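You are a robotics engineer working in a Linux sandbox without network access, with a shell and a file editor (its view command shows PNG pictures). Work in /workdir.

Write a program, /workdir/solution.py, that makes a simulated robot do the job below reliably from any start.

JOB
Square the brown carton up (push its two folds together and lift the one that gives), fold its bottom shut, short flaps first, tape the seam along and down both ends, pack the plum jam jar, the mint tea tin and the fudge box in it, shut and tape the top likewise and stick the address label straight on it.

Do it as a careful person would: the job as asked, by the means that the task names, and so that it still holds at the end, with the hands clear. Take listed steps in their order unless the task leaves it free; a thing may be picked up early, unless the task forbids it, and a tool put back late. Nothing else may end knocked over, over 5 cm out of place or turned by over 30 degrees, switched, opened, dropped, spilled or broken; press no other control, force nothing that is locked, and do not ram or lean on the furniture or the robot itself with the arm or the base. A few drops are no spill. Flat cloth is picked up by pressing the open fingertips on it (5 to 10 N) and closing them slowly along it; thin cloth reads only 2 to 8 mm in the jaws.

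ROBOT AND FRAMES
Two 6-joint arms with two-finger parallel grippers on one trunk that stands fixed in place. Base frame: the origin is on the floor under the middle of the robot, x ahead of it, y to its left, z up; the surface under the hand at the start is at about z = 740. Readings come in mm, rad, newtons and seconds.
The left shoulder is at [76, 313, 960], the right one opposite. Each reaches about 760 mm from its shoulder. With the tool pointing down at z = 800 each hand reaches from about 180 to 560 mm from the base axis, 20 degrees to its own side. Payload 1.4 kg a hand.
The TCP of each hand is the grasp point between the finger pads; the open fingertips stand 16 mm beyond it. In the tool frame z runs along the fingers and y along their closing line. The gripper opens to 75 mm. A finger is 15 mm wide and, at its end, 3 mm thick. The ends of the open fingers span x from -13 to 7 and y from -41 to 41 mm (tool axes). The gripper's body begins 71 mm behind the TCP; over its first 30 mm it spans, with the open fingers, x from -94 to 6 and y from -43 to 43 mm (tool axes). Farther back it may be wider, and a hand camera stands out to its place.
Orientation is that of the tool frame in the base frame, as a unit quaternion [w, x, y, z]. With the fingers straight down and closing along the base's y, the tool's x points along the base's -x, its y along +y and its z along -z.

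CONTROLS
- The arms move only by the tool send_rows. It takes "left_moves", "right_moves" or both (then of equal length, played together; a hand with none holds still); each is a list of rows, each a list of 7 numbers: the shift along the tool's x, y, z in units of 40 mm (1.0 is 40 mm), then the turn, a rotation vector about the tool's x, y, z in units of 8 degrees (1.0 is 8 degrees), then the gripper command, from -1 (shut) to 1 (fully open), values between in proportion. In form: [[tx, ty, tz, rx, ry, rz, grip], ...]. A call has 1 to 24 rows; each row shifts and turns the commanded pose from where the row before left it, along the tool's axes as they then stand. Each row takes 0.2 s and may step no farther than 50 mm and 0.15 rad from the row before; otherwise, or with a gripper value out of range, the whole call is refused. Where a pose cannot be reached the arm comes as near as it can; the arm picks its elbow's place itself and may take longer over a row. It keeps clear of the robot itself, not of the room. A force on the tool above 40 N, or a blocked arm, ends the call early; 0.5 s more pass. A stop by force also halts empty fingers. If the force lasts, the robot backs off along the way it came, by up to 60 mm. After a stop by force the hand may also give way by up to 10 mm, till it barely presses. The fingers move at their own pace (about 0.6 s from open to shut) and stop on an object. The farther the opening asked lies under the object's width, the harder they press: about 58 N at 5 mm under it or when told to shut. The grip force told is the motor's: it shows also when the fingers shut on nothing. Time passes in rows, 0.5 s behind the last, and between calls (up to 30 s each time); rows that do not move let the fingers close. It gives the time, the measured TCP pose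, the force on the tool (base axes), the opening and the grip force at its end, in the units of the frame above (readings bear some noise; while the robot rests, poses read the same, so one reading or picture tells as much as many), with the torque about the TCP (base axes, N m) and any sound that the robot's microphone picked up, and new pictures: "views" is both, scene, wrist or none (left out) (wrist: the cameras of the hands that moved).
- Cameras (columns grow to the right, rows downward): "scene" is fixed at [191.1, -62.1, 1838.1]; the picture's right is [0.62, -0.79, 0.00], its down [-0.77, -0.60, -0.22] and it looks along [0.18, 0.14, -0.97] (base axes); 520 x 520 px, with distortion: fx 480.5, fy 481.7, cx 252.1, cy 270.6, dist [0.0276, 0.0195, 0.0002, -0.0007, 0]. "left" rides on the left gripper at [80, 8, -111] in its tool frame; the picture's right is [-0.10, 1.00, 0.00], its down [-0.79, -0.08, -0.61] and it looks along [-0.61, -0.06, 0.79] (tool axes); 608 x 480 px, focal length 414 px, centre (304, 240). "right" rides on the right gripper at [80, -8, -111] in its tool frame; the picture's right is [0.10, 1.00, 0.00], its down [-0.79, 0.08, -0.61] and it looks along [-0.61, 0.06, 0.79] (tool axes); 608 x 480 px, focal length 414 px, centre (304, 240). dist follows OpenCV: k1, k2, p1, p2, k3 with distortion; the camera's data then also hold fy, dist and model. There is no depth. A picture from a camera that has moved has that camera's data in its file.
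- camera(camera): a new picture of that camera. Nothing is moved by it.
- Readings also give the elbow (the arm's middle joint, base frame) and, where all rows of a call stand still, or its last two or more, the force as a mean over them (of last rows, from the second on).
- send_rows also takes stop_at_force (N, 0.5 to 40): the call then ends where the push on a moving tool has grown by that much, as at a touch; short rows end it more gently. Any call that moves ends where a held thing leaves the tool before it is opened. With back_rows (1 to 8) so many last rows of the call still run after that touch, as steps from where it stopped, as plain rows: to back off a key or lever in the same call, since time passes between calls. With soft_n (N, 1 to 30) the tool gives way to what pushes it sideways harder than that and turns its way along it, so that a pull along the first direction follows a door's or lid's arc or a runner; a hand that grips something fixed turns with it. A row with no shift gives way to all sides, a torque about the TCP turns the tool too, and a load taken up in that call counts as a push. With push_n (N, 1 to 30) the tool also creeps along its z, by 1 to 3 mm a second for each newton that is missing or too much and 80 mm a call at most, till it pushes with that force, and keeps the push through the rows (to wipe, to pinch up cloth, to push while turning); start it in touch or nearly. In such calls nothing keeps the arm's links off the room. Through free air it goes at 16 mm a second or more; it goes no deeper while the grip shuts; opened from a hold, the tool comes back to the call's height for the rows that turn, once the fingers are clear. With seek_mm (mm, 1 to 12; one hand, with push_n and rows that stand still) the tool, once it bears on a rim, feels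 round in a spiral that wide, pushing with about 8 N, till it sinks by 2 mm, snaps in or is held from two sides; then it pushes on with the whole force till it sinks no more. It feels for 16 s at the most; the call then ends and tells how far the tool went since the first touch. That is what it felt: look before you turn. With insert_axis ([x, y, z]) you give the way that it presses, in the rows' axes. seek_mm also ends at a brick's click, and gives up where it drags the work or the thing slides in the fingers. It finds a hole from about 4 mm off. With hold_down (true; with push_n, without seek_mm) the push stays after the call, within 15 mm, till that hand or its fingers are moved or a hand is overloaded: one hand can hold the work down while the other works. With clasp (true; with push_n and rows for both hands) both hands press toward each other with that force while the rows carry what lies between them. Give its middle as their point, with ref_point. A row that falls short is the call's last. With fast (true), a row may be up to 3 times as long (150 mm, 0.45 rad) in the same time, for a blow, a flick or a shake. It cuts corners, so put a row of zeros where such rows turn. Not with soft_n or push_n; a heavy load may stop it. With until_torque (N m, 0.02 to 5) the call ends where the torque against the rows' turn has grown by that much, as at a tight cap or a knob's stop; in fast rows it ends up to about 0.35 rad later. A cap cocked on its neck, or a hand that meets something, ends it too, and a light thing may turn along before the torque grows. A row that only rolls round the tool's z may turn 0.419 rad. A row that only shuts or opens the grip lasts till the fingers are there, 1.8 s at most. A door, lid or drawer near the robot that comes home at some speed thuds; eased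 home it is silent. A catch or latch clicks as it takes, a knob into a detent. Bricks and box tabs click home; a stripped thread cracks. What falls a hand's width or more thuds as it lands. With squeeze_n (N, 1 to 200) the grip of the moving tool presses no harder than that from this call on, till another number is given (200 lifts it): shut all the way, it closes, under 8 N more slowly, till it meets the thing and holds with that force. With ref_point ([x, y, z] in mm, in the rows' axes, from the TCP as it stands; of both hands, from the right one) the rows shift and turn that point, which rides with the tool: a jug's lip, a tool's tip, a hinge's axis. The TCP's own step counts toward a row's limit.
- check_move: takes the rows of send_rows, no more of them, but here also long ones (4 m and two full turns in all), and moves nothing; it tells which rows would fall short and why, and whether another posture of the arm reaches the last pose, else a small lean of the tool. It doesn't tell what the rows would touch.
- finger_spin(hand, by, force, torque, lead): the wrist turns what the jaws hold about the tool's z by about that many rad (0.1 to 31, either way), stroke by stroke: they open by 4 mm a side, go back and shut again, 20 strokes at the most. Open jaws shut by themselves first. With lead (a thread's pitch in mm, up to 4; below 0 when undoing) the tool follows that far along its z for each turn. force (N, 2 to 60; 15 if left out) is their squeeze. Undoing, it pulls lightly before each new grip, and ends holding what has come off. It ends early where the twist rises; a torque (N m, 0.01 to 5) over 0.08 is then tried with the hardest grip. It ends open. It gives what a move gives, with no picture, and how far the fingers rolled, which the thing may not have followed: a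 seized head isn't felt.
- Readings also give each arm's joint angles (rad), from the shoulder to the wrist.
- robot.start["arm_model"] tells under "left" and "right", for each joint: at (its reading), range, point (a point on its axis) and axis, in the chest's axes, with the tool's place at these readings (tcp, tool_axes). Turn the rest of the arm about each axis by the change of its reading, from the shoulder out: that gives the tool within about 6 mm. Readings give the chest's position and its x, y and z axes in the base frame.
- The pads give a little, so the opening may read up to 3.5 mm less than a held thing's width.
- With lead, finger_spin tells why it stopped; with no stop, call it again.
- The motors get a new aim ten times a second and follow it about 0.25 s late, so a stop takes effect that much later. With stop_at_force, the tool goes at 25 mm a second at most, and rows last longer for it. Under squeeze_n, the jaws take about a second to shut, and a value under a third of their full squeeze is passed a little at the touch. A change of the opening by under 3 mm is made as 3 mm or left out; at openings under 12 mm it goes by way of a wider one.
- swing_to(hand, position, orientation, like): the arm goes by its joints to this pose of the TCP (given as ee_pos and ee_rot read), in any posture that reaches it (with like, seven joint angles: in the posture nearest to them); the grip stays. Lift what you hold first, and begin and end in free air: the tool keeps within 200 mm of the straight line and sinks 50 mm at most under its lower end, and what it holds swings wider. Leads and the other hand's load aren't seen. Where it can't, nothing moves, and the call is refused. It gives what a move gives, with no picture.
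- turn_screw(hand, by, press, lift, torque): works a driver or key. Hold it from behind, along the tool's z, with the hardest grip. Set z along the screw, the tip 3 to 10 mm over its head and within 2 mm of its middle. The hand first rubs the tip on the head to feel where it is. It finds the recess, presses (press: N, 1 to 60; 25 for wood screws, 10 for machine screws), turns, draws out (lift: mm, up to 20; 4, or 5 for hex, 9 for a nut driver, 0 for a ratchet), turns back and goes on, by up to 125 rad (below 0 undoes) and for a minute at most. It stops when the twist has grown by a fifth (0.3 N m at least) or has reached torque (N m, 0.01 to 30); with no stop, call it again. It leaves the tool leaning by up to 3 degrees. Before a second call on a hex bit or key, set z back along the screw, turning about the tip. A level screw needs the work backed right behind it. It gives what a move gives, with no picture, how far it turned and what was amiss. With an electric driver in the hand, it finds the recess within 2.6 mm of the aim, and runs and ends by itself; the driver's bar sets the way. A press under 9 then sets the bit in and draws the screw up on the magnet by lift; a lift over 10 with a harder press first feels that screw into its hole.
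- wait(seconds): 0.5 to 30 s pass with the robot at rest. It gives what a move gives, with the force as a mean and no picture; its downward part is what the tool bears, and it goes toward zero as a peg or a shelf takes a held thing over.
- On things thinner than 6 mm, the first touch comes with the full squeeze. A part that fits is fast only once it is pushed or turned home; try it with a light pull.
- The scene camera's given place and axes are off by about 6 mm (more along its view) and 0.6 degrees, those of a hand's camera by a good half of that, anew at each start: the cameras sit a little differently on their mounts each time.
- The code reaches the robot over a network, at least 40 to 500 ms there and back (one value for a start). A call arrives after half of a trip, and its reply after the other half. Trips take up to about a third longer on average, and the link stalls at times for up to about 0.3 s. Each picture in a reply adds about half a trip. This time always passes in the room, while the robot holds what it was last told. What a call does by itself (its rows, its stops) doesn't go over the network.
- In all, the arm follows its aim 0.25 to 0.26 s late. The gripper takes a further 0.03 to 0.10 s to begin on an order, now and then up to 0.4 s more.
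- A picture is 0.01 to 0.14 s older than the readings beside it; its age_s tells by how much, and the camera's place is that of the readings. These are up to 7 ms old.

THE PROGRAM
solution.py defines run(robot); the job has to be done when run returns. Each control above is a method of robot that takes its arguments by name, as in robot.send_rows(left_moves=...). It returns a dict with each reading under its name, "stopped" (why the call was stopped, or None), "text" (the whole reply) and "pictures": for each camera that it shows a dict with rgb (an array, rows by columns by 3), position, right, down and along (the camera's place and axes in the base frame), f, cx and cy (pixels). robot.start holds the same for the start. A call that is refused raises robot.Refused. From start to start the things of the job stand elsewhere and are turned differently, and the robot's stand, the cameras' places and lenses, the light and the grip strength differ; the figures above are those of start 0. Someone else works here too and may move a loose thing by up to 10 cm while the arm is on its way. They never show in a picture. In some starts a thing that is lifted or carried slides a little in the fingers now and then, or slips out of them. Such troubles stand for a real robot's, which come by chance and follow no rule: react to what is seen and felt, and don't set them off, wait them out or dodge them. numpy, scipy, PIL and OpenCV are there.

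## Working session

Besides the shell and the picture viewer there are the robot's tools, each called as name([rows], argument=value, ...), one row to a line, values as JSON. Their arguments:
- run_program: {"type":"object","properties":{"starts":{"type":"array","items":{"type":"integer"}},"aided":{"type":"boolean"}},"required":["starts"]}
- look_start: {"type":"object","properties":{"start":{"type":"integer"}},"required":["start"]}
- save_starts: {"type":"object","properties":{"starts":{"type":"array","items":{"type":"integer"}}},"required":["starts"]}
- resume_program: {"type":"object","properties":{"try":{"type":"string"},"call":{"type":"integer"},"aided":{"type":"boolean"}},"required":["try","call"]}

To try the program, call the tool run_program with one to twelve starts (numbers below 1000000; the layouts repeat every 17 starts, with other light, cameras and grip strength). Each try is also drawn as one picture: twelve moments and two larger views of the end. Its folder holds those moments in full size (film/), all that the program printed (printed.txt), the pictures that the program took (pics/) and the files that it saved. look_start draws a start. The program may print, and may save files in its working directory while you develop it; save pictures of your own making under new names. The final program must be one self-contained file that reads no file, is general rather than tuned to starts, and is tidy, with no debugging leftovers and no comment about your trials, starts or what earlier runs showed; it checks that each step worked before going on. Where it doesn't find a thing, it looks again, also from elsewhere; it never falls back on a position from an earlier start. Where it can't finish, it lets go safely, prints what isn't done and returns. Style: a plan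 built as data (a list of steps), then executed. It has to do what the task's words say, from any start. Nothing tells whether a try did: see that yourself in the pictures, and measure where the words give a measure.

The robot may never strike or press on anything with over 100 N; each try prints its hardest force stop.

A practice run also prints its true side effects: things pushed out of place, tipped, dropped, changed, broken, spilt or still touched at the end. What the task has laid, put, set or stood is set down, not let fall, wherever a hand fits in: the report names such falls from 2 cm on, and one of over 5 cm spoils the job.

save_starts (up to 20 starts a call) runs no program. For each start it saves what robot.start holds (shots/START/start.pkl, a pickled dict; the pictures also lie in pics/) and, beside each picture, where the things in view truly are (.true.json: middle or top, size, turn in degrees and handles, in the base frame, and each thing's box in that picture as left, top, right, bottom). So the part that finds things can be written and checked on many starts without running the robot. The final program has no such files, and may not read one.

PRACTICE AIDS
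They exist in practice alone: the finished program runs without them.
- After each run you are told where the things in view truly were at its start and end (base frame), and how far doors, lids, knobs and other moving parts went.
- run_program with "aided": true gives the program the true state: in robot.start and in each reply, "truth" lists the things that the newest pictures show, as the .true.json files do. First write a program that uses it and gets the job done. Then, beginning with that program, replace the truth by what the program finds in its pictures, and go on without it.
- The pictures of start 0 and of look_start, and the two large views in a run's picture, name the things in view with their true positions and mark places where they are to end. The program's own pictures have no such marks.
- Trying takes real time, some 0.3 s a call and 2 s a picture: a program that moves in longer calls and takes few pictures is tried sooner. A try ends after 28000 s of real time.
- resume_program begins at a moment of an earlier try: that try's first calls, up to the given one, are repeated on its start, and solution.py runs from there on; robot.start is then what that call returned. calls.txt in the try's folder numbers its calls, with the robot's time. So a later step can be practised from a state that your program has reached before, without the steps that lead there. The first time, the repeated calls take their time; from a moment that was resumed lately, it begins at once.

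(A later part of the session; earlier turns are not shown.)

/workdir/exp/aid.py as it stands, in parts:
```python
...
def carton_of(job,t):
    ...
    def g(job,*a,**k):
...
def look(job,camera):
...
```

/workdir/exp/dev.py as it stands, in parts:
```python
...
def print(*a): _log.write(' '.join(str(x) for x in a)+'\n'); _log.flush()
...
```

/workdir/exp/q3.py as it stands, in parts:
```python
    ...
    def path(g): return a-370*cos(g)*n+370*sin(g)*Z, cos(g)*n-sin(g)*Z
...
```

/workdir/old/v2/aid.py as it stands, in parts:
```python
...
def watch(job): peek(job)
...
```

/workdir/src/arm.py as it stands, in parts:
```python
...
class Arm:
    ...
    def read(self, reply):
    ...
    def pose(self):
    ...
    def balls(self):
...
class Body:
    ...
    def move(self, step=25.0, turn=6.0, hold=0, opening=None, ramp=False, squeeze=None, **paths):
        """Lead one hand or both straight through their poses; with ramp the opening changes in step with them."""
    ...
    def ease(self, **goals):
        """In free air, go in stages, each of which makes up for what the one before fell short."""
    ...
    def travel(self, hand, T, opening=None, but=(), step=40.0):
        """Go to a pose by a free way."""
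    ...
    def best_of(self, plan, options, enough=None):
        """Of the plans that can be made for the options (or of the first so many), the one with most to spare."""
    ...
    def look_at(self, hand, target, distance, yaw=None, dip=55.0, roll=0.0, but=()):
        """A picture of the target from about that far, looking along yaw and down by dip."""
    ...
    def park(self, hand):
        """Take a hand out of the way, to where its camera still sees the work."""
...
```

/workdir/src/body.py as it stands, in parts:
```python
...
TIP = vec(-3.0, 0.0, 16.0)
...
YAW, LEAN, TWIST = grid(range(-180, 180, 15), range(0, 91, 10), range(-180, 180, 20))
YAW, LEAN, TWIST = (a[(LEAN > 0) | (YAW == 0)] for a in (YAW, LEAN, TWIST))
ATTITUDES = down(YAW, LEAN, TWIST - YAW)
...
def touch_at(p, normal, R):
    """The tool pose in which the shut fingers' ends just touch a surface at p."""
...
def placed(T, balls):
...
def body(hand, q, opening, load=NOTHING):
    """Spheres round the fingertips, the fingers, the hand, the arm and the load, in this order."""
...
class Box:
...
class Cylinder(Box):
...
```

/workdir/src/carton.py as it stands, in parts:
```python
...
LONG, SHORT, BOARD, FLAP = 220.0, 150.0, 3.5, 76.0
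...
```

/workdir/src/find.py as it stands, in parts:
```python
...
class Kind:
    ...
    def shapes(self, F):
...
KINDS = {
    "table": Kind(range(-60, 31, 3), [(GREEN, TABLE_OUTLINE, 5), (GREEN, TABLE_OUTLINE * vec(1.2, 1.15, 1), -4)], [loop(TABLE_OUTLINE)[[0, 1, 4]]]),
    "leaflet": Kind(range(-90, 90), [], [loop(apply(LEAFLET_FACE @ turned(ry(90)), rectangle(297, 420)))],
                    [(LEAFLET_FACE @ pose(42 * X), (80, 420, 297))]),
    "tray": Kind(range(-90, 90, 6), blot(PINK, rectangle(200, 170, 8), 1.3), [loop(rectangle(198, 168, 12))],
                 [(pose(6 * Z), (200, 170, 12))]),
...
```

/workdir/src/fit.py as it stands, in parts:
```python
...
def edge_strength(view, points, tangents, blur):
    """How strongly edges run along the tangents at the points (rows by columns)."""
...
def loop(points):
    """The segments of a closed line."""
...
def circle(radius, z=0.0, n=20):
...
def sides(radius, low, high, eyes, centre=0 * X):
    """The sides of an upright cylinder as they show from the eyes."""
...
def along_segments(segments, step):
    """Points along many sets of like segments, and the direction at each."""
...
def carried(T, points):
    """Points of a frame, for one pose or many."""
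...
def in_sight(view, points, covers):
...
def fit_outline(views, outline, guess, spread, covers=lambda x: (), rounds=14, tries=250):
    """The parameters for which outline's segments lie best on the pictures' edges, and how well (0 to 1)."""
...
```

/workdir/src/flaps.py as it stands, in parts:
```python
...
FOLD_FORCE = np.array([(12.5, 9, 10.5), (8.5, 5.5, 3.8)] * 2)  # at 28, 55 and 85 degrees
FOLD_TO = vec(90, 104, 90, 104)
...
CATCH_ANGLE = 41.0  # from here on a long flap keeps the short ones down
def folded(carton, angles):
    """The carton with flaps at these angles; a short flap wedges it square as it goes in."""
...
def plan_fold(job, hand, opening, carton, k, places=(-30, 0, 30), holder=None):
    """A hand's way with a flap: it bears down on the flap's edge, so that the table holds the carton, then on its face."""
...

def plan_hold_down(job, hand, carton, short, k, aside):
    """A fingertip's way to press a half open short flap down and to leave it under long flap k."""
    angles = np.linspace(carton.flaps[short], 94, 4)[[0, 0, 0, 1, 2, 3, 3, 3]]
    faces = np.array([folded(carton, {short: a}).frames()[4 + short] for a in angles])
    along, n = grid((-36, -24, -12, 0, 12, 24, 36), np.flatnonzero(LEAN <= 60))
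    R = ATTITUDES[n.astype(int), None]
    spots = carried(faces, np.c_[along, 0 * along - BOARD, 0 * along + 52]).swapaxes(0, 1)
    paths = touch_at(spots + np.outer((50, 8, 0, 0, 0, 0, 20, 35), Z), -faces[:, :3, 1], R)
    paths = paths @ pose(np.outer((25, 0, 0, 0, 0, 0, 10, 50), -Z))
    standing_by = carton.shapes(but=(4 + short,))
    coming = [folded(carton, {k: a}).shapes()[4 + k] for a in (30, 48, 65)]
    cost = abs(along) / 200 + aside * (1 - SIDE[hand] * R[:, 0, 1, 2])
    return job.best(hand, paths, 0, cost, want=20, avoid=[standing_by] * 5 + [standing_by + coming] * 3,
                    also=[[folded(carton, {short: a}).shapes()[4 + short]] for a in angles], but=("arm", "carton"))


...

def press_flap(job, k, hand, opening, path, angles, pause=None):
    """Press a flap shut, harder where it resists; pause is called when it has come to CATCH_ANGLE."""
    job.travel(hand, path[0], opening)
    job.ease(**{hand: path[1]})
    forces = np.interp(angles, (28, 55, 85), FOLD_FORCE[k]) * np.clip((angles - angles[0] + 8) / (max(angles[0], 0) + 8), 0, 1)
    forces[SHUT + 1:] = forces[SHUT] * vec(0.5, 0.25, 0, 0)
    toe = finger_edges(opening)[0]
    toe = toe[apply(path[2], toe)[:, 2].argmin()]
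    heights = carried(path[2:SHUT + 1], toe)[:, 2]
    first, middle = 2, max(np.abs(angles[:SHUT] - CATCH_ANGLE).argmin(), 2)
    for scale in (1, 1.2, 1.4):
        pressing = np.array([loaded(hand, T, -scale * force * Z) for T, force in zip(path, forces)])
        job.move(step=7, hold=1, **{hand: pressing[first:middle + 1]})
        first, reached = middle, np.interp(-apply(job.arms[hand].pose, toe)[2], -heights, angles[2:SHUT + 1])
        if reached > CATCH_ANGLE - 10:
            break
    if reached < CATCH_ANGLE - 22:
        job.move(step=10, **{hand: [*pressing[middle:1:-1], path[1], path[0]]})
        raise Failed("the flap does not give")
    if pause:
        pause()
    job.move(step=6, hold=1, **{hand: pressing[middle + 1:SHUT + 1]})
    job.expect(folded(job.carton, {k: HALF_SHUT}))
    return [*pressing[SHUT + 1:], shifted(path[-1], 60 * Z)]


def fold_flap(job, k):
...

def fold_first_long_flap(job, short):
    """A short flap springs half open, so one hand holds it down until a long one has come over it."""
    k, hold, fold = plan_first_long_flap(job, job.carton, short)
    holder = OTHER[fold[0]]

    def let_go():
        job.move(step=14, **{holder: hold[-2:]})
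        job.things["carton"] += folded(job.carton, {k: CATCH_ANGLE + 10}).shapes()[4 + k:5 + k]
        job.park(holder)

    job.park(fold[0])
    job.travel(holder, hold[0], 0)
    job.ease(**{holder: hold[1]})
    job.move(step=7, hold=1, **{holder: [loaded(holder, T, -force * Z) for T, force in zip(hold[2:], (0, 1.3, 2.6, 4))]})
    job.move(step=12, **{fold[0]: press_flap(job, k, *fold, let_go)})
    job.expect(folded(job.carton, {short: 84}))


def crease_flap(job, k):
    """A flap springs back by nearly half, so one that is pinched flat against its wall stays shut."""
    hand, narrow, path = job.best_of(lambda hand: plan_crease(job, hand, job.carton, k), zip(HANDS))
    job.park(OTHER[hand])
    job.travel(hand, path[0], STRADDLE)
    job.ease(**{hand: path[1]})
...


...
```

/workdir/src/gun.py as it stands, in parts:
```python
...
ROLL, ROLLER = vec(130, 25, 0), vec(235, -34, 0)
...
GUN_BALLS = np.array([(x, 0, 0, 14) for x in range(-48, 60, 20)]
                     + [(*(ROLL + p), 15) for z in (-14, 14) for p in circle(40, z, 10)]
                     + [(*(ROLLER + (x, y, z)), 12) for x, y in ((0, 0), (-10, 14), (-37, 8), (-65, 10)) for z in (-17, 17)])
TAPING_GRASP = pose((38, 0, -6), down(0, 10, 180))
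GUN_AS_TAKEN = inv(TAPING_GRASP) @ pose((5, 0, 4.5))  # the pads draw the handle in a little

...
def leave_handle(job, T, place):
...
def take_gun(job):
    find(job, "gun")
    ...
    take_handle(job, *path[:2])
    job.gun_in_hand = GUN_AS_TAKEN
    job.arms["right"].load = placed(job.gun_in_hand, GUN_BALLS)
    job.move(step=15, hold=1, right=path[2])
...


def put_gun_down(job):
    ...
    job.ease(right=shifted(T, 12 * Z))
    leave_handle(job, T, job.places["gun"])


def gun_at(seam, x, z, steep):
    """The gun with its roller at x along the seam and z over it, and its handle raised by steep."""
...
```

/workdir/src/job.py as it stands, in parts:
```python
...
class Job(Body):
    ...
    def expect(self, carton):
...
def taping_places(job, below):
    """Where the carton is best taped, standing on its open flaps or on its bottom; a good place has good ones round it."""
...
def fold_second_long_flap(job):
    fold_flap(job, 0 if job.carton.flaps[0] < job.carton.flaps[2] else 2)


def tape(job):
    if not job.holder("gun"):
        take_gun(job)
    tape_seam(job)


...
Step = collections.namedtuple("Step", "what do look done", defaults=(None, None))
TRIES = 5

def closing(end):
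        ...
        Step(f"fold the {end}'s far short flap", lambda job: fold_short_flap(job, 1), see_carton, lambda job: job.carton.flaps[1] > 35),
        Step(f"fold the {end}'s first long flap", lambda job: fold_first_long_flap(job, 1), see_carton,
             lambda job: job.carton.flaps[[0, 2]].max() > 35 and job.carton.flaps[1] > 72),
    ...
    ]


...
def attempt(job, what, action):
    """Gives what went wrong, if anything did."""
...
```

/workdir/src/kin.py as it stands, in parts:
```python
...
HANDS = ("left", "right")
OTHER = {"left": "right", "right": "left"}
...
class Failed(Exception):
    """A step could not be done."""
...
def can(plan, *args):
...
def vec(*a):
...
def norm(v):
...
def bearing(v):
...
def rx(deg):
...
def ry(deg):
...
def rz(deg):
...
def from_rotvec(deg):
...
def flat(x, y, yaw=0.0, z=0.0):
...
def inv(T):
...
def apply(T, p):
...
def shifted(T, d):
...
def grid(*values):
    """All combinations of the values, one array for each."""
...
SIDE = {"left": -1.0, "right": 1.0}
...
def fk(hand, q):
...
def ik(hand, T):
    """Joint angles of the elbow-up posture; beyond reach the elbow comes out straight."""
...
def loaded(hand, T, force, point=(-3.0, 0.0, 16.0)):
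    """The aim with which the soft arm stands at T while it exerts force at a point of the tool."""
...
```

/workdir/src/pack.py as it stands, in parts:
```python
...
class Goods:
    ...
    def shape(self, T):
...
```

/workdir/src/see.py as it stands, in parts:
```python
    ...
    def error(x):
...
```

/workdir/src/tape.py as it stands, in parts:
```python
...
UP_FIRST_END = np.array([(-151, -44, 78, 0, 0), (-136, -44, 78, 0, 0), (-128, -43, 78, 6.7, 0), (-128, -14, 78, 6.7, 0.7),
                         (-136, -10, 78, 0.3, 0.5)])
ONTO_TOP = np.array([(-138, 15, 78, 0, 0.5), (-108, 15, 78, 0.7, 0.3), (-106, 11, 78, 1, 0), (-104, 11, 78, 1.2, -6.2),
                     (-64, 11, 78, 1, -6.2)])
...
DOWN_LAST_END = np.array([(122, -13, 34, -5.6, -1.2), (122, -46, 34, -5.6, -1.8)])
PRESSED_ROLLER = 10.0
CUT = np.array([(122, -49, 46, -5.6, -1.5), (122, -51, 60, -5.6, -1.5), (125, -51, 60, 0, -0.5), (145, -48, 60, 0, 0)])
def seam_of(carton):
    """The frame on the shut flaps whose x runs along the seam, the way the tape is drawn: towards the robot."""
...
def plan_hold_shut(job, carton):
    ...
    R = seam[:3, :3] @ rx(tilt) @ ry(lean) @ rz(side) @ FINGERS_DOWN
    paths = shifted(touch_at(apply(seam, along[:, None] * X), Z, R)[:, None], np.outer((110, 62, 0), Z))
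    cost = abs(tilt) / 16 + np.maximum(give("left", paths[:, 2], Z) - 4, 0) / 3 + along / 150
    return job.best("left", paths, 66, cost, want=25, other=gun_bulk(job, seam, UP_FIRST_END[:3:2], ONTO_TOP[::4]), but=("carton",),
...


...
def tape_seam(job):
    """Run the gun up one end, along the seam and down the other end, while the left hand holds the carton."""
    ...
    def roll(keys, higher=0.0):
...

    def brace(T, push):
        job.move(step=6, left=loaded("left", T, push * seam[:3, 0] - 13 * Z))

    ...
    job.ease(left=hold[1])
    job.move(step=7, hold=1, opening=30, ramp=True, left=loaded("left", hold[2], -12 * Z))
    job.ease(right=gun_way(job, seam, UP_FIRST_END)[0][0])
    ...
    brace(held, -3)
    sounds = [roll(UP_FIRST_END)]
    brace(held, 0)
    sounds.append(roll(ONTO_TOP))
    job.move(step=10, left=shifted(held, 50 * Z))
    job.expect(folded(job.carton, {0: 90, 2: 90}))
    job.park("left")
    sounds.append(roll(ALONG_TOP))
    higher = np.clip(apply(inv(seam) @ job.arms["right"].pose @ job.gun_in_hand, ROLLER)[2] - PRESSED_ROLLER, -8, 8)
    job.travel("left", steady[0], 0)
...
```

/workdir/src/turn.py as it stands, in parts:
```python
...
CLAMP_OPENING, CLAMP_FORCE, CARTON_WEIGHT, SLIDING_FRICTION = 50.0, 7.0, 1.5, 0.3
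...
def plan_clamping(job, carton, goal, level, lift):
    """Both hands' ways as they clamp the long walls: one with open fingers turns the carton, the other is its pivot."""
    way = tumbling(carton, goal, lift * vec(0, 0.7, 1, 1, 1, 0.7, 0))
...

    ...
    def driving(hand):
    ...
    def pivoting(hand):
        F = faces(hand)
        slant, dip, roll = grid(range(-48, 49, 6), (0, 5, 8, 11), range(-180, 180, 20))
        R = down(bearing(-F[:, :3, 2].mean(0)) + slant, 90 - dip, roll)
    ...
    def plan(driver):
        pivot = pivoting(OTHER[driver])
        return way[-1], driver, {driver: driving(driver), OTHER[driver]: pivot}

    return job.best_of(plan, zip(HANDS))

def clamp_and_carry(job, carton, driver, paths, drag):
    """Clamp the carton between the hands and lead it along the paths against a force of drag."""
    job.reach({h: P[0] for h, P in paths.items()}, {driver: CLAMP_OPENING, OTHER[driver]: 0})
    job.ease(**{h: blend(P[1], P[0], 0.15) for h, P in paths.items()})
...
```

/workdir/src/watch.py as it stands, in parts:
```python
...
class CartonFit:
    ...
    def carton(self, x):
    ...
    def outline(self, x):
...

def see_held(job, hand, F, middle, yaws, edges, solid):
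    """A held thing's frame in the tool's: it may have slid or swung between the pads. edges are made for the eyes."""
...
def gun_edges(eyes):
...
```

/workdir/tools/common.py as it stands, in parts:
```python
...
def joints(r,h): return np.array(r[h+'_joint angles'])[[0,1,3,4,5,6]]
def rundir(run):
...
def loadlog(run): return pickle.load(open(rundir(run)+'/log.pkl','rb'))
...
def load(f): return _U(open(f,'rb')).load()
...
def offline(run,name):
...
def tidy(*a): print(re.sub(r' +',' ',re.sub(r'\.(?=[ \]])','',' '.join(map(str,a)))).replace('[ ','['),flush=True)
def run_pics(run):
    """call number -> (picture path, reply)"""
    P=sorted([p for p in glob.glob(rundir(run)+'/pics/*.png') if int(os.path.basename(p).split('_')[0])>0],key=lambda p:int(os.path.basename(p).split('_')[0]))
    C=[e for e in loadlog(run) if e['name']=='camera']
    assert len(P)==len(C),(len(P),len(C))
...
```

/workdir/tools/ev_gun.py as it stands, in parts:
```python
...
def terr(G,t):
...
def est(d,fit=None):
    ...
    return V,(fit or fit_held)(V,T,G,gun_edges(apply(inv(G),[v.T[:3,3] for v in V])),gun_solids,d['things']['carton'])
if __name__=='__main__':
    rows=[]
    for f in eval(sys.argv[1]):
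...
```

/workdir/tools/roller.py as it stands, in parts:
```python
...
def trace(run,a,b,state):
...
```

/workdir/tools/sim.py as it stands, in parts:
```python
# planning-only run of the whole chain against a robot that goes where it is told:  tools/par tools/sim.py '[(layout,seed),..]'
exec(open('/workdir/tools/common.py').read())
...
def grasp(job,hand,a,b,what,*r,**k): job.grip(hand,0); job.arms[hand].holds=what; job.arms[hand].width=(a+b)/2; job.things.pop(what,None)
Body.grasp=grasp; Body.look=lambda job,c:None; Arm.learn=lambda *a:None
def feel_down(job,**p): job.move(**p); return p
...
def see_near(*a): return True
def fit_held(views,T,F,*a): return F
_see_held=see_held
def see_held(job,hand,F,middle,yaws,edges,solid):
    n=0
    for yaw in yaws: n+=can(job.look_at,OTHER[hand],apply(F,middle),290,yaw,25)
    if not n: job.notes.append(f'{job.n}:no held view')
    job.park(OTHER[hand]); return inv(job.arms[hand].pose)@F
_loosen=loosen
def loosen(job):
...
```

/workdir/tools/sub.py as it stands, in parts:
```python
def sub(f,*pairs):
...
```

View /tmp/o.png

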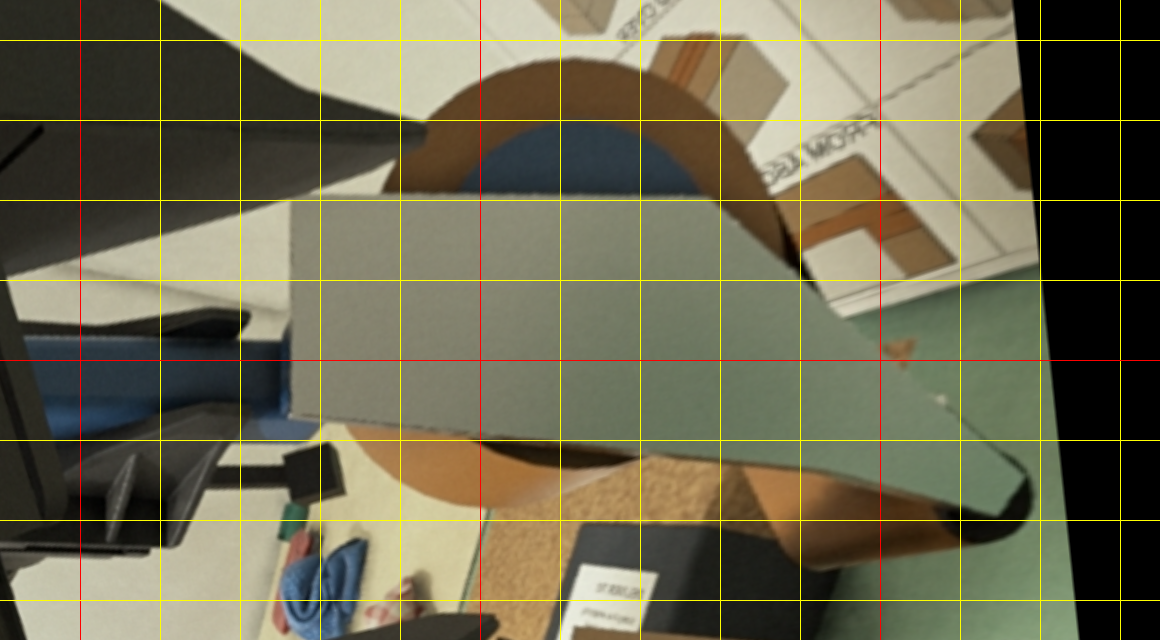

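```bash
cd /workdir && cat > /tmp/a.py <<'E'
exec(open('/workdir/tools/ev_gun.py').read().split("if __name__=='__main__':\n    rows")[0])
PL=np.array([(59,43),(164,43),(244,-27),(237,-37),(192,-25),(59,-12)],float)
D=[d for d in map(load,F) if d['truth']]
def model(eyes,PL,z=-29): return np.vstack([gun_edges(eyes),loop(np.c_[PL,np.full(6,z)])])
def solids(G): return [Cylinder(G @ pose(ROLL), (109, 109, 50)), Box(G @ pose((112, 13, -27.5)), (105, 54, 2)),Box(G @ pose((185, -8, -27.5),rz(-25)), (90, 25, 2)), Box(G @ pose(5 * X), (108, 23, 28))]
S=[]
for d in D[::2]:
    V=[v for v in est(d,lambda V,T,G,*a:G)[0] if v.hand=='left']; G0=d['T']@GUN_AS_TAKEN
    if len(V)==2: S.append([V,G0,d['things']['carton']])
for it in range(2):
    for s in S:
        V,G0,cov=s; E=model(apply(inv(G0),[v.T[:3,3] for v in V]),PL); fr=lambda x:G0@pose(x[...,:3]+33*X,ry(x[...,3])@rz(x[...,4])@rx(x[...,5]))@pose(-33*X)
        x,sc=fit_outline(V,lambda x:carried(fr(x),E),np.zeros(6),vec(6,3,3,5,1.5,1.5)/(1+2*it),lambda x:[*cov,*solids(fr(x))],14,200); s[1]=fr(x)
    def score(P,z):
        tot=0
        for V,G,cov in S:
            pts,tan=along_segments(apply(G,loop(np.c_[P,np.full(6,z)]))[None],4)
            for v in V:
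                seen=in_sight(v,pts[0],cov)
                if seen.sum()>2: tot+=edge_strength(v,pts[:,seen],tan[:,seen],1.0).sum()/pts.shape[1]
        return tot
    best=score(PL,-29)
    for k in list(range(12)):
        for dlt in (-2,2,-1,1):
            P=PL.copy(); P.flat[k]+=dlt; sc=score(P,-29)
            if sc>best: best,PL=sc,P
    tidy(best/len(S),PL.tolist(),[round(score(PL,z)/len(S),3) for z in (-31,-29,-27)])
E
time python3 /tmp/a.py
```

```text
0.47802033265974286 [[59.0, 43.0], [164.0, 43.0], [243.0, -27.0], [237.0, -37.0], [189.0, -26.0], [59.0, -13.0]] [np.float64(0.201), np.float64(0.478), np.float64(0.241)]
0.4935409511401758 [[59.0, 43.0], [163.0, 43.0], [242.0, -27.0], [236.0, -35.0], [189.0, -26.0], [59.0, -13.0]] [np.float64(0.19), np.float64(0.494), np.float64(0.24)]
real	0m34.585s
user	0m32.906s
sys	0m1.076s
```

```bash
cd /workdir && cat > /tmp/a.py <<'E'
exec(open('/workdir/tools/ev_gun.py').read().split("if __name__=='__main__':\n    rows")[0])
PL=np.array([(59,43,-29),(163,43,-29),(242,-27,-29),(236,-35,-29),(189,-26,-29),(59,-13,-29)],float)
D=[d for d in map(load,F) if d['truth']]
def model(eyes): return np.vstack([gun_edges(eyes),loop(PL)])
def solids(G): return [Cylinder(G @ pose(ROLL), (109, 109, 50)), Box(G @ pose((112, 13, -27.5)), (105, 54, 2)),Box(G @ pose((185, -8, -27.5),rz(-25)), (90, 25, 2)), Box(G @ pose(5 * X), (108, 23, 28))]
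for mode in eval(sys.argv[1]):
  R=[]
  for d in D:
    V=[v for v in est(d,lambda V,T,G,*a:G)[0] if v.hand=='left' or mode%2]; G0=d['T']@GUN_AS_TAKEN; cov=d['things']['carton']
    if not V: print('no view'); continue
    E=model(apply(inv(G0),[v.T[:3,3] for v in V]))
    if mode<2: fr=lambda x:G0@pose(x[...,:3]+33*X,ry(x[...,3]))@pose(-33*X); sp=vec(6,3,3,6)
    else: fr=lambda x:G0@pose(x[...,:3]+33*X,ry(x[...,3])@rz(x[...,4])@rx(x[...,5]))@pose(-33*X); sp=vec(6,3,3,6,1.2,1.2)
    x,sc=fit_outline(V,lambda x:carried(fr(x),E),0*sp,sp,lambda x:[*cov,*solids(fr(x))],16,300)
    x2=x*(np.arange(len(x))%3==0)
    R.append(np.r_[terr(fr(x),d['truth']),terr(fr(x2),d['truth']),terr(G0,d['truth']),sc])
  R=np.array(R); tidy(mode,'mean',R.mean(0),'sd',R.std(0),'max',abs(R-np.median(R,0)).max(0),'minsc',R[:,-1].min().round(2))
E
time tools/par /tmp/a.py '[0,1,2,3]'
```

```text
0 mean [1.6 -0.2 -3.3 1.5 -0.8 -0.5 0.1 -0.8 -3 0.3] sd [2.7 3.2 2.6 2.7 1.8 2.8 3.7 1.8 11.5 0 ] max [6.4 7.7 6.5 6.4 4.3 6.8 14.1 4.3 43.1 0.1] minsc 0.25
2 mean [1.3 -0.4 -3.5 1.3 -0.8 -0.4 0.1 -0.8 -3 0.3] sd [2.6 3.5 2.3 2.7 1.8 2.2 3.7 1.8 11.5 0 ] max [7 11 7.7 6.5 4.3 5.7 14.1 4.3 43.1 0.1] minsc 0.28
1 mean [1.6 0.1 -3.3 1.5 -0.8 -0.6 0.1 -0.8 -3 0.3] sd [2.7 3 3 2.7 1.8 3.3 3.7 1.8 11.5 0 ] max [6 8.3 7.7 6 4.3 9.2 14.1 4.3 43.1 0.1] minsc 0.24
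3 mean [1.6 -0.4 -3.5 1.4 -0.8 -0.9 0.1 -0.8 -3 0.3] sd [2.3 3.9 2.6 2.6 1.8 2.8 3.7 1.8 11.5 0 ] max [5.8 10.2 7.9 6.3 4.3 7.3 14.1 4.3 43.1 0.1] minsc 0.23
real	1m12.262s
user	2m2.122s
sys	0m4.472s
```

```bash
cd /workdir && python3 tools/roller.py "[('99_185',371,389,'13'),('99_185',475,486,'13')]" | cut -c1-110; grep -A3 '^-- 13' runs/099_start180/out.txt | head -3; python3 tools/roller.py "[('99_180',300,320,'13')]" | cut -c1-110
```

```text
('99_185', 371, 389, '13')
371 R [-140 26 -31] dh [3 7 -3] dm [2 -9 -4] L [112 -8 -6] [90 90] [432 49] 
372 R [-140 26 -31] dh [2 7 -3] dm [2 -9 -4] L [112 -8 -5] [90 90] [432 49] 
373 R [-118 35 -26] dh [2 7 -2] dm [-3 -8 -2] L [112 -9 -6] [90 90] [422 52] rip, rip
374 R [-131 26 0] dh [5 5 -3] dm [4 -11 -3] L [112 -8 -6] [90 90] [430 50] 
375 R [-131 26 1] dh [5 5 -3] dm [4 -11 -3] L [115 -6 -7] [90 90] [431 50] 
376 R [-48 31 15] dh [3 7 -1] dm [-0 -9 -1] L [157 -29 -44] [90 90] [432 50] snap, rip, rip
377 R [-37 30 15] dh [3 7 -1] dm [-0 -8 -2] L [157 -29 -44] [90 90] [432 50] 
378 R [-37 30 15] dh [3 7 -1] dm [-0 -8 -2] L [112 -7 45] [90 90] [432 50] 
379 R [-38 31 15] dh [3 7 -1] dm [0 -9 -1] L [90 90] [432 50] 
380 R [30 28 14] dh [4 9 -3] dm [0 -8 -2] L [90 90] [432 50] rip, rip, rip
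381 R [81 31 14] dh [3 9 -5] dm [0 -8 -3] L [90 90] [432 50] rip, rip
382 R [81 31 14] dh [4 9 -5] dm [0 -8 -3] L [-77 -5 49] [90 90] [432 50] 
383 R [81 31 14] dh [4 8 -5] dm [1 -7 -3] L [-72 -1 6] [90 90] [432 50] 
384 R [82 30 14] dh [4 8 -6] dm [0 -7 -3] L [-69 -2 1] [90 90] [432 50] 
385 R [132 30 -10] dh [7 9 -9] dm [4 -8 -7] L [-69 -2 0] [90 90] [432 50] rip
386 R [125 36 -8] dh [8 8 -7] dm [5 -10 -6] L [-69 -2 -0] [90 90] [432 50] rip
387 R [126 36 -41] dh [7 9 -6] dm [4 -10 -6] L [-69 -2 -0] [90 90] [432 50] rip
388 R [153 23 -40] dh [4 8 -7] dm [3 -7 -7] L [-69 -2 1] [90 90] [432 50] snap
389 R [153 22 -39] dh [4 9 -8] dm [2 -7 -7] L [-69 -2 1] [90 90] [432 50] 
('99_185', 475, 486, '13')
475 R [-141 41 -30] dh [1 10 -10] dm [-1 -12 -12] L [111 -7 -6] [90 90] [427 40] 
476 R [-141 41 -30] dh [0 9 -10] dm [-1 -12 -12] L [111 -6 -5] [90 90] [427 40] 
477 R [-117 47 -15] dh [1 11 -10] dm [-4 -13 -11] L [110 -7 -5] [90 90] [418 42] rip, rip
478 R [-128 41 13] dh [5 8 -10] dm [2 -16 -12] L [111 -6 -4] [90 90] [427 40] 
479 R [-127 41 14] dh [5 8 -10] dm [2 -16 -11] L [114 -5 -6] [90 90] [427 40] 
480 R [-51 43 25] dh [2 10 -8] dm [-1 -13 -10] L [115 -5 -7] [90 90] [427 40] snap, rip, rip
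481 R [-39 43 25] dh [1 11 -8] dm [-2 -13 -10] L [114 -5 -6] [90 90] [427 40] 
482 R [-39 43 25] dh [1 11 -8] dm [-2 -13 -10] L [113 -6 40] [90 90] [427 40] 
483 R [-40 43 26] dh [2 11 -9] dm [-2 -13 -11] L [90 90] [427 40] 
484 R [35 43 23] dh [-0 11 -10] dm [-4 -12 -9] L [90 90] [427 41] rip, rip, rip
485 R [85 46 20] dh [-1 12 -10] dm [-6 -11 -9] L [90 90] [427 41] rip
486 R [85 46 21] dh [-2 12 -11] dm [-6 -12 -9] L [-81 0 52] [90 90] [427 41] 
-- 13 tape the bottom
     281 locate gun True [ 378.9 -515.4    2.2] err [-1.1 -4.4  1.2]
     283 see_near gun True [ 388.  -510.1    1.3] err [8.  0.9 0.3]
('99_180', 300, 320, '13')Traceback (most recent call last):
  File "/workdir/tools/roller.py", line 17, in <module>
    for a in eval(sys.argv[1]): print(a); trace(*a)
                                          ~~~~~^^^^
  File "/workdir/tools/roller.py", line 4, in trace
    job=offline(run,state); c=job.carton; T={}
  File "<string>", line 22, in offline
  File "<string>", line 17, in load_state
FileNotFoundError: [Errno 2] No such file or directory: '/workdir/runs/099_start180/state_13.pkl'
```

```bash
cd /workdir && cat > tools/tapes.py <<'E'
exec(open('/workdir/tools/roller.py').read().split("def trace")[0])
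def passes(run):
    tr=[l.split() for l in open(rundir(run)+'/trace.txt')]; name={int(l[0]):l[1].split(':')[0] for l in tr}; L={e['n']:e for e in loadlog(run)}
    for f in sorted(glob.glob(rundir(run)+'/data/*gunheld.pkl')):
        d=load(f); n0=int(os.path.basename(f)[:4]); job=offline(run,sorted(glob.glob(rundir(run)+'/state_*'))[-1].split('_')[-1][:-4]); job.carton=d['carton']; job._tc=None; o=[]; prev=None; k=0
        for n in range(n0,n0+45):
            if n not in L or name.get(n) not in('roll','tape_seam','brace','travel','hold_shut','swing'): 
                if n>n0+12: break
                continue
            r=L[n]['r']; t={x['name']:x for x in r.get('truth',[])}
            try: c=carton_of(job,t)
            except Exception: continue
            S=inv(seam_of(c)); G=S@fk('right',joints(r,'right')+job.arms['right'].offset)@GUN_AS_TAKEN; g=t.get('blue tape gun')
            P=apply(S@fk('left',joints(r,'left')+job.arms['left'].offset),TIP)
            if name[n]=='brace' and not o: o+=['L',prev.round()[:2],P.round()]
            if P[2]>30: prev=P
            if name[n]=='roll' and g:
                h,m=apply(S,g['handles'][0][:3])-G[:3,3],apply(S,g['centre'])-apply(G,(93.5,16,0)); p=apply(G,ROLLER)+m+(m-h)*1.4; k+=1
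                s=''.join(w[0] for w in re.findall(r'\w+',r.get('heard') or ''))
                if k in(1,) or 's' in s and k<9: o+=[p.round(),s]
                if k==3: o+=['L',P.round()[0]]
        tidy(run,'top' if d['carton'].taped else 'bot',*o)
if __name__=='__main__':
    for d in sorted(glob.glob('/workdir/runs/%03d_start*'%int(sys.argv[1]))): passes(sys.argv[1]+'_'+d.split('start')[1])
E
python3 tools/tapes.py 99
```

```text
99_170 bot L [71 0] [76 2 7] [-128 0 -11] rr L 79.0
99_170 top L [81 2] [91 4 8] [-127 5 -11] rr L 93.0
99_171 bot L [71 -0] [78 -1 4] [-128 5 -17] rr L 81.0
99_171 top L [72 -2] [82 -5 5] [-127 -5 -13] rr L 86.0
99_173 bot L [73 -0] [84 -1 6] [-127 4 -8] rrr L 87.0
99_173 top L [72 0] [84 2 6] [-126 -11 -10] rr L 85.0
99_174 bot L [80 -0] [87 -4 5] [-127 -6 -10] rr L 89.0
99_174 top L [81 1] [91 4 5] [-126 -3 -10] rrr L 93.0
99_176 bot L [71 -0] [82 1 3] [-126 3 -9] rr L 85.0
99_176 top L [81 -1] [94 -1 3] [-126 7 -9] rrr L 97.0
99_177 bot L [70 0] [78 -5 7] [-128 -5 -10] rr L 81.0
99_177 top L [82 -1] [96 -4 7] [-127 1 -12] rr L 99.0
99_178 bot L [73 -0] [80 -3 6] [-126 3 -10] rrr L 83.0
99_178 top L [82 -0] [92 -8 6] [-128 6 -6] rr L 95.0
99_179 bot L [71 -0] [80 -7 5] [-128 3 -8] rr L 83.0
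99_179 top L [82 -1] [91 0 6] [-126 5 -8] rr L 94.0
99_180 bot L [71 1] [79 5 5] [-128 -2 -11] rr L 82.0
99_180 top L [82 -1] [96 -2 5] [-127 -4 -11] rrr L 98.0
99_182 bot L [73 0] [83 -4 4] [-126 -5 -14] rr L 85.0
99_182 top L [82 -0] [112 -18 -5] [-127 1 -13] L 113.0
99_182 top L [84 -0] [110 -20 -4] [-127 2 -2] L 113.0
99_182 top L [82 2] [108 -20 -3] [-128 -2 -6] L 110.0
99_184 bot L [70 -1] [79 2 3] [-128 -3 -12] rrr L 82.0
99_185 bot L [80 -1] [91 -1 6] [-127 -7 -17] rr [-69 -13 12] sr L 93.0 [71 -12 14] sr
99_185 bot L [80 0] [112 -8 -5] [-128 6 -29] rr [-53 -1 13] srr L 157.0
99_185 bot
99_185 bot L [78 0] [111 -6 -5] [-127 1 -27] rr [-56 -2 13] srr L 115.0
```

```bash
cd /workdir && cp -r src old/src_1300 && cat > /tmp/e.py <<'E'
exec(open('tools/sub.py').read().split("if __name__")[0])
s=open('src/flaps.py').read()
a,b=s.index('def plan_hold_down'),s.index('def press_flap')
s=s[:a]+'''def plan_hold_down(job, hand, carton, held, k, aside):
    """A fingertip's way to press a half open flap down and to leave it as long flap k comes."""
    angles = np.linspace(carton.flaps[held], min(FOLD_TO[held], 94), 4)[[0, 0, 0, 1, 2, 3, 3, 3]]
    faces = np.array([folded(carton, {held: a}).frames()[4 + held] for a in angles])
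    along, n = grid((-36, -24, -12, 0, 12, 24, 36), np.flatnonzero(LEAN <= 60))
    R = ATTITUDES[n.astype(int), None]
    spots = carried(faces, np.c_[along, 0 * along - BOARD, 0 * along + 52]).swapaxes(0, 1)
    paths = touch_at(spots + np.outer((50, 8, 0, 0, 0, 0, 20, 35), Z), -faces[:, :3, 1], R)
    paths = paths @ pose(np.outer((25, 0, 0, 0, 0, 0, 10, 50), -Z))
    standing_by = carton.shapes(but=(4 + held,) if held % 2 else (4 + held, 5, 7))
    coming = [folded(carton, {k: a}).shapes()[4 + k] for a in (30, 48, 65)]
    cost = abs(along) / 200 + aside * (1 - SIDE[hand] * R[:, 0, 1, 2])
    return job.best(hand, paths, 0, cost, want=20, avoid=[standing_by] * 5 + [standing_by + coming] * 3,
                    also=[[folded(carton, {held: a}).shapes()[4 + held]] for a in angles], but=("arm", "carton"))


def plan_long_flap(job, carton, held, longs):
    def plan(aside, hand, k):
        hold = plan_hold_down(job, OTHER[hand], carton, held, k, aside)
        holder = body(OTHER[hand], ik(OTHER[hand], hold[[5, 7]]), 0).reshape(-1, 4)
        places = np.sign(carton.frames()[k, :3, 0] @ carton.frames()[held, :3, 1]) * vec(30, 55, 75) if held % 2 else (-30, 0, 30)
        return k, hold, job.best_of(lambda opening: plan_fold(job, hand, opening, folded(carton, {held: 90}), k, places, holder), zip((0, 30)))

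    return job.best_of(plan, itertools.product((0.5, 2, 0), HANDS, longs), 2 * len(longs))


'''+s[b:]
a,b=s.index('def fold_first_long_flap'),s.index('def crease_flap')
s=s[:a]+'''def fold_long_flap(job, held, longs):
    """Fold one of the long flaps, while the other hand holds down a flap that has sprung half open, and with it the carton."""
    k, hold, fold = plan_long_flap(job, job.carton, held, longs)
    holder = OTHER[fold[0]]

    def let_go():
        job.move(step=14, **{holder: hold[-2:]})
        job.things["carton"] += folded(job.carton, {k: CATCH_ANGLE + 10}).shapes()[4 + k:5 + k]
        job.park(holder)

    job.park(fold[0])
    job.travel(holder, hold[0], 0)
    job.ease(**{holder: hold[1]})
    job.move(step=7, hold=1, **{holder: loaded(holder, hold[2:6], np.outer(np.linspace(0, FOLD_FORCE[held, 2], 4), -Z))})
    job.move(step=12, **{fold[0]: press_flap(job, k, *fold, let_go)})
    job.expect(folded(job.carton, {1: 84}))


'''+s[b:]
open('src/flaps.py','w').write(s)
sub('src/job.py','''    fold_flap(job, 0 if job.carton.flaps[0] < job.carton.flaps[2] else 2)
''','''    k, held = sorted((0, 2), key=lambda k: job.carton.flaps[k])
    if can(plan_long_flap, job, job.carton, held, [k]):
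        fold_long_flap(job, held, [k])
    else:
        fold_flap(job, k)
''','lambda job: fold_first_long_flap(job, 1)','lambda job: fold_long_flap(job, 1, (0, 2))',
'''    if not job.holder("gun"):
        take_gun(job)
    tape_seam(job)
''','''    """After a pass that fails the gun is laid down, to be grasped anew."""
    try:
        if not job.holder("gun"):
            take_gun(job)
        tape_seam(job)
    except Failed:
        if job.holder("gun"):
            attempt(job, "lay the tape gun down", put_gun_down)
        raise
''','TRIES = 5','TRIES = 7')
sub('src/gun.py','''    leave_handle(job, T, job.places["gun"])

''','''    leave_handle(job, T, job.places["gun"])
    job.gun_in_hand = GUN_AS_TAKEN

''','''    job.gun_in_hand = GUN_AS_TAKEN
    job.arms["right"].load = placed(job.gun_in_hand''','''    job.gun_in_hand = GUN_AS_TAKEN
    job.arms["right"].load = placed(job.gun_in_hand''')
s=open('src/watch.py').read()
a=s.index('def see_held')
s=s[:a]+'''GUN_PLATE = np.array([(59, 43, -29), (163, 43, -29), (242, -27, -29), (236, -35, -29), (189, -26, -29), (59, -13, -29)], float)


def look_at_held(job, hand, point, yaws):
    """The other hand's pictures of what a hand holds."""
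    views = []
    for yaw in yaws:
        with contextlib.suppress(Failed):
            views.append(job.look_at(OTHER[hand], point, 290, yaw, 25))
    job.park(OTHER[hand])
    return views


def fit_held(job, views, frames, spread, edges, solid):
    """How a held thing has slid or swung between the pads; frames places it for such moves."""
    x, score = fit_outline(views, lambda x: carried(frames(x), edges), 0 * spread, spread,
                           lambda x: [*job.things["carton"], *solid(frames(x))], 16, 300)
    return x * (score > 0.15)


def gun_edges(eyes):
    drums = ((54.5, ROLL), (12, ROLLER))
    rims = [loop(circle(radius, z, 24) + centre) for radius, centre in drums for z in (-25, 25)]
    return np.vstack([*rims, loop(circle(37.6, 25, 24) + ROLL), loop(GUN_PLATE), *(sides(radius, -25, 25, eyes, centre) for radius, centre in drums)])


def gun_solids(G):
    return [Cylinder(G @ pose(ROLL), (109, 109, 50)), Box(G @ pose(5 * X), (108, 23, 28)),
            Box(G @ pose((112, 13, -27.5)), (105, 54, 2)), Box(G @ pose((185, -8, -27.5), rz(-25)), (90, 25, 2))]


def see_gun_in_hand(job):
    """The gun can slide along its handle and swing sideways; whatever else the fit finds is the camera's error."""
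    def moved(x):
        return pose(x[..., :3] + GUN_GRIPPED, from_rotvec(x[..., 3:])) @ pose(-GUN_GRIPPED)

    arm = job.arms["right"]
    G = arm.pose @ GUN_AS_TAKEN
    views = look_at_held(job, "right", apply(G, ROLL + 30 * X), (-70, -25))
    edges = gun_edges(apply(inv(G), np.reshape([view.T[:3, 3] for view in views], (-1, 3))))
    slip = moved(fit_held(job, views, lambda x: G @ moved(x), vec(6, 3, 3, 1.2, 6, 1.2), edges, gun_solids) * (1, 0, 0, 0, 1, 0))
    astray = norm(apply(slip, ROLLER) - ROLLER)
    job.gun_in_hand = GUN_AS_TAKEN @ slip if astray > 6 else GUN_AS_TAKEN
    arm.load = placed(job.gun_in_hand, GUN_BALLS)
    if astray > 22:
        raise Failed("the gun has swung round in the fingers")


def see_goods_in_hand(job, hand, goods):
    def frames(x):
        return T @ pose(x[..., :3], ry(x[..., 3])) @ held

    arm, kind = job.arms[hand], KINDS[goods.name]
    T, held = arm.pose, inv(goods.grasp)
    F = T @ held
    views = [job.look(hand), *look_at_held(job, hand, apply(F, goods.size[2] / 2 * Z), [bearing(F[:, 0]) - 80 * SIDE[hand]])]
    edges = kind.outline(apply(inv(F), [view.T[:3, 3] for view in views]))
    held = inv(T) @ frames(fit_held(job, views, frames, vec(8, 2, 7, 4), edges, kind.shapes))
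    goods.grasp, arm.load = inv(held), placed(held, goods.balls())
'''
open('src/watch.py','w').write(s)
sub('src/gun.py','''GUN_AS_TAKEN = inv''','''GUN_GRIPPED = 33 * X
GUN_AS_TAKEN = inv''')
sub('src/turn.py','''    """Both hands' ways as they clamp the long walls: one with open fingers turns the carton, the other is its pivot."""''',
'''    """Both hands' ways as they clamp the long walls. To tip the carton, one hand drives it with open fingers; shut ones are pivots."""''',
'(0, 5, 8, 11), range(-180','(0, 5, 8, 11) if lift else range(0, 61, 10), range(-180',
'''        pivot = pivoting(OTHER[driver])
        return way[-1], driver, {driver: driving(driver), OTHER[driver]: pivot}

    return job.best_of(plan, zip(HANDS))''','''        paths = {hand: pivoting(hand) for hand in HANDS if hand != driver}
        return way[-1], driver, {driver: driving(driver), **paths} if driver else paths

    return job.best_of(plan, zip(HANDS if lift else [None]))''',
'{driver: CLAMP_OPENING, OTHER[driver]: 0}','{h: CLAMP_OPENING * (h == driver) for h in HANDS}')
sub('src/tape.py','''    paths = shifted(touch_at(apply(seam, along[:, None] * X), Z, R)[:, None], np.outer((110, 62, 0), Z))
    cost = abs(tilt)''','''    gap_middle = np.mean([apply(inv(seam) @ F, FLAP * Z)[1] for F in carton.frames()[[4, 6]]]) * seam[:3, 1]
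    paths = shifted(touch_at(apply(seam, along[:, None] * X), Z, R)[:, None], np.outer((110, 62, 0), Z) + np.outer((1, 1, 0), gap_middle))
    cost = abs(tilt)''',
'''left=loaded("left", hold[2], -12 * Z))''','''left=loaded("left", hold[2], -2 * seam[:3, 0] - 12 * Z))''',
'''    def brace(T, push):''','''    def roller():
        return apply(inv(seam) @ job.arms["right"].pose @ job.gun_in_hand, ROLLER)

    def brace(T, push):''',
'''    sounds = [roll(UP_FIRST_END)]
    brace(held, 0)
    sounds.append(roll(ONTO_TOP))
    job.move(step=10, left=shifted(held, 50 * Z))
    job.expect(folded(job.carton, {0: 90, 2: 90}))
''','''    sounds = [roll(UP_FIRST_END[:-1])]
    if "rip" not in sounds[0]:
        roll(UP_FIRST_END[-3::-1])
        job.move(step=10, left=[held, hold[0]])
        raise Failed("the tape does not take")
    print("     roller",roller(),apply(inv(seam),job.arms["left"].tip))
    sounds[0] += roll(UP_FIRST_END[-2:], np.clip(LEAVING_LEVEL - roller()[2], 0, 15))
    brace(held, 0)
    sounds.append(roll(ONTO_TOP))
    job.move(step=10, left=shifted(held, 50 * Z))
    job.expect(folded(job.carton, dict.fromkeys(range(4), 90)))
''','''np.clip(apply(inv(seam) @ job.arms["right"].pose @ job.gun_in_hand, ROLLER)[2] - PRESSED''','np.clip(roller()[2] - PRESSED',
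'PRESSED_ROLLER = 10.0','PRESSED_ROLLER, LEAVING_LEVEL = 10.0, -14.0')
sub('tools/sim.py','''def fit_held(views,T,F,*a): return F
_see_held=see_held
def see_held(job,hand,F,middle,yaws,edges,solid):
    n=0
    for yaw in yaws: n+=can(job.look_at,OTHER[hand],apply(F,middle),290,yaw,25)
    if not n: job.notes.append(f'{job.n}:no held view')
    job.park(OTHER[hand]); return inv(job.arms[hand].pose)@F
''','''def fit_held(job,views,frames,spread,*a): return 0*spread
_lah=look_at_held
def look_at_held(job,*a):
    V=_lah(job,*a)
    if not V: job.notes.append(f'{job.n}:no held view')
    return V
class FakeView: T=pose((0,0,2000))
''','Body.look=lambda job,c:None','Body.look=lambda job,c:FakeView')
E
python3 /tmp/e.py && grep -n "def from_rotvec" -A4 src/kin.py && tools/b exp/all.py && cat > /tmp/a.py <<'E'
exec(open('/workdir/tools/common.py').read())
for run,st in [('99_184','26'),('99_182','26'),('99_179','26'),('99_176','26')]:
    job=offline(run,st); c=job.carton; P=taping_places(job,True); job.worth=0; t=time.time()
    r=job.best_of(lambda goal, level: plan_clamping(job, job.carton, goal, level, 0), [(flat(*place), level) for place in P for level in (34, 20)], 2)
    tidy(run,job.worth,r[0].T[:3,3].round(),{h:p[1,:3,2]*100 for h,p in r[2].items()},time.time()-t)
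for s in (170,171,174,176,179,180,182,184):
  for st in ('11','25'):
    job=offline(f'99_{s}',st); k,held=sorted((0,2),key=lambda k:job.carton.flaps[k]); job.worth=0; t=time.time()
    try: _,hold,fold=plan_long_flap(job,job.carton,held,[k]); w=job.worth
    except Failed: print(s,st,'none'); continue
    job.worth=0; job.best_of(lambda *how: plan_fold(job, *how, job.carton, k), itertools.product(HANDS, (0, 30)))
    S=inv(job.carton.T); tidy(s,st,fold[:2],'%.1f %.1f'%(w,job.worth),apply(S@hold[5],TIP).round(),(S@hold[5])[:3,2]*100//1,apply(S@fold[2][2],TIP).round(),(S@fold[2][2])[:3,2]*100//1)
E
python3 /tmp/a.py
```

```text
91:def from_rotvec(deg):
92-    return Rotation.from_rotvec(np.radians(deg)).as_matrix()
93-
94-
95-def pose(p=(0, 0, 0), R=np.eye(3)):
99_184 -0.8668777399062346 [425 20 795] {'left': array([-6.2, -93.8, -34.2]), 'right': array([5.8, 86.4, -50 ])} 0.24307465553283691
99_182 -3.4293178921483762 [470 70 796] {'left': array([2.5, -93.9, -34.2]), 'right': array([-6.5, 49.6, -86.6])} 0.35987234115600586
99_179 -1.1302479207820653 [440 70 798] {'left': array([8.5, -93.6, -34.2]), 'right': array([39.4, 85.3, -34.2])} 0.22882986068725586
99_176 -0.9285714285714286 [455 70 795] {'left': array([3.2, -93.9, -34.2]), 'right': array([27.2, 94.6, -17.4])} 0.23421931266784668
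170 11 ('right', 30) -1.2 -0.7 [1 23 61] [13 -76 -65] [-29 -108 137] [98 -9 -18]
170 25 ('right', 0) -1.0 -0.7 [-0 23 61] [18 -75 -65] [-27 -95 127] [83 21 -50]
171 11 ('right', 30) -0.9 -0.7 [1 23 61] [15 -76 -65] [-23 -89 142] [93 -6 -35]
171 25 ('left', 30) -0.5 -0.6 [-0 -23 61] [-8 76 -65] [0 123 144] [92 34 -18]
174 11 ('left', 0) -1.0 -0.6 [-1 -23 61] [-19 74 -65] [-27 92 135] [95 23 -18]
174 25 ('right', 30) -0.6 -0.7 [-0 23 61] [15 -75 -65] [6 -88 142] [91 19 -35]
176 11 ('left', 30) -0.6 -0.7 [-1 -23 61] [-16 74 -65] [-4 106 138] [87 44 -18]
176 25 ('right', 30) -0.7 -0.7 [-0 23 61] [15 -76 -65] [6 -83 143] [92 19 -35]
179 11 ('left', 0) -0.9 -0.7 [-1 -23 61] [-15 75 -65] [-28 96 134] [88 42 -18]
179 25 ('right', 30) -0.6 -0.7 [-0 23 61] [18 -75 -65] [6 -87 142] [91 22 -35]
180 11 ('right', 0) -0.9 -0.6 [1 23 61] [28 -72 -65] [-28 -96 126] [86 9 -51]
180 25 ('left', 30) -1.2 -0.7 [0 -23 62] [-29 81 -51] [-39 104 134] [61 70 -35]
182 11 ('right', 30) -1.1 -0.7 [1 23 61] [15 -76 -65] [-28 -82 143] [84 42 -35]
182 25 ('right', 30) -0.8 -0.6 [-0 23 61] [41 -65 -65] [5 -85 142] [89 29 -35]
184 11 ('right', 30) -0.7 -0.7 [1 23 61] [17 -75 -65] [5 -85 142] [91 21 -35]
184 25 ('left', 30) -0.8 -0.6 [0 -23 61] [-24 72 -65] [-36 105 139] [82 53 -18]
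```

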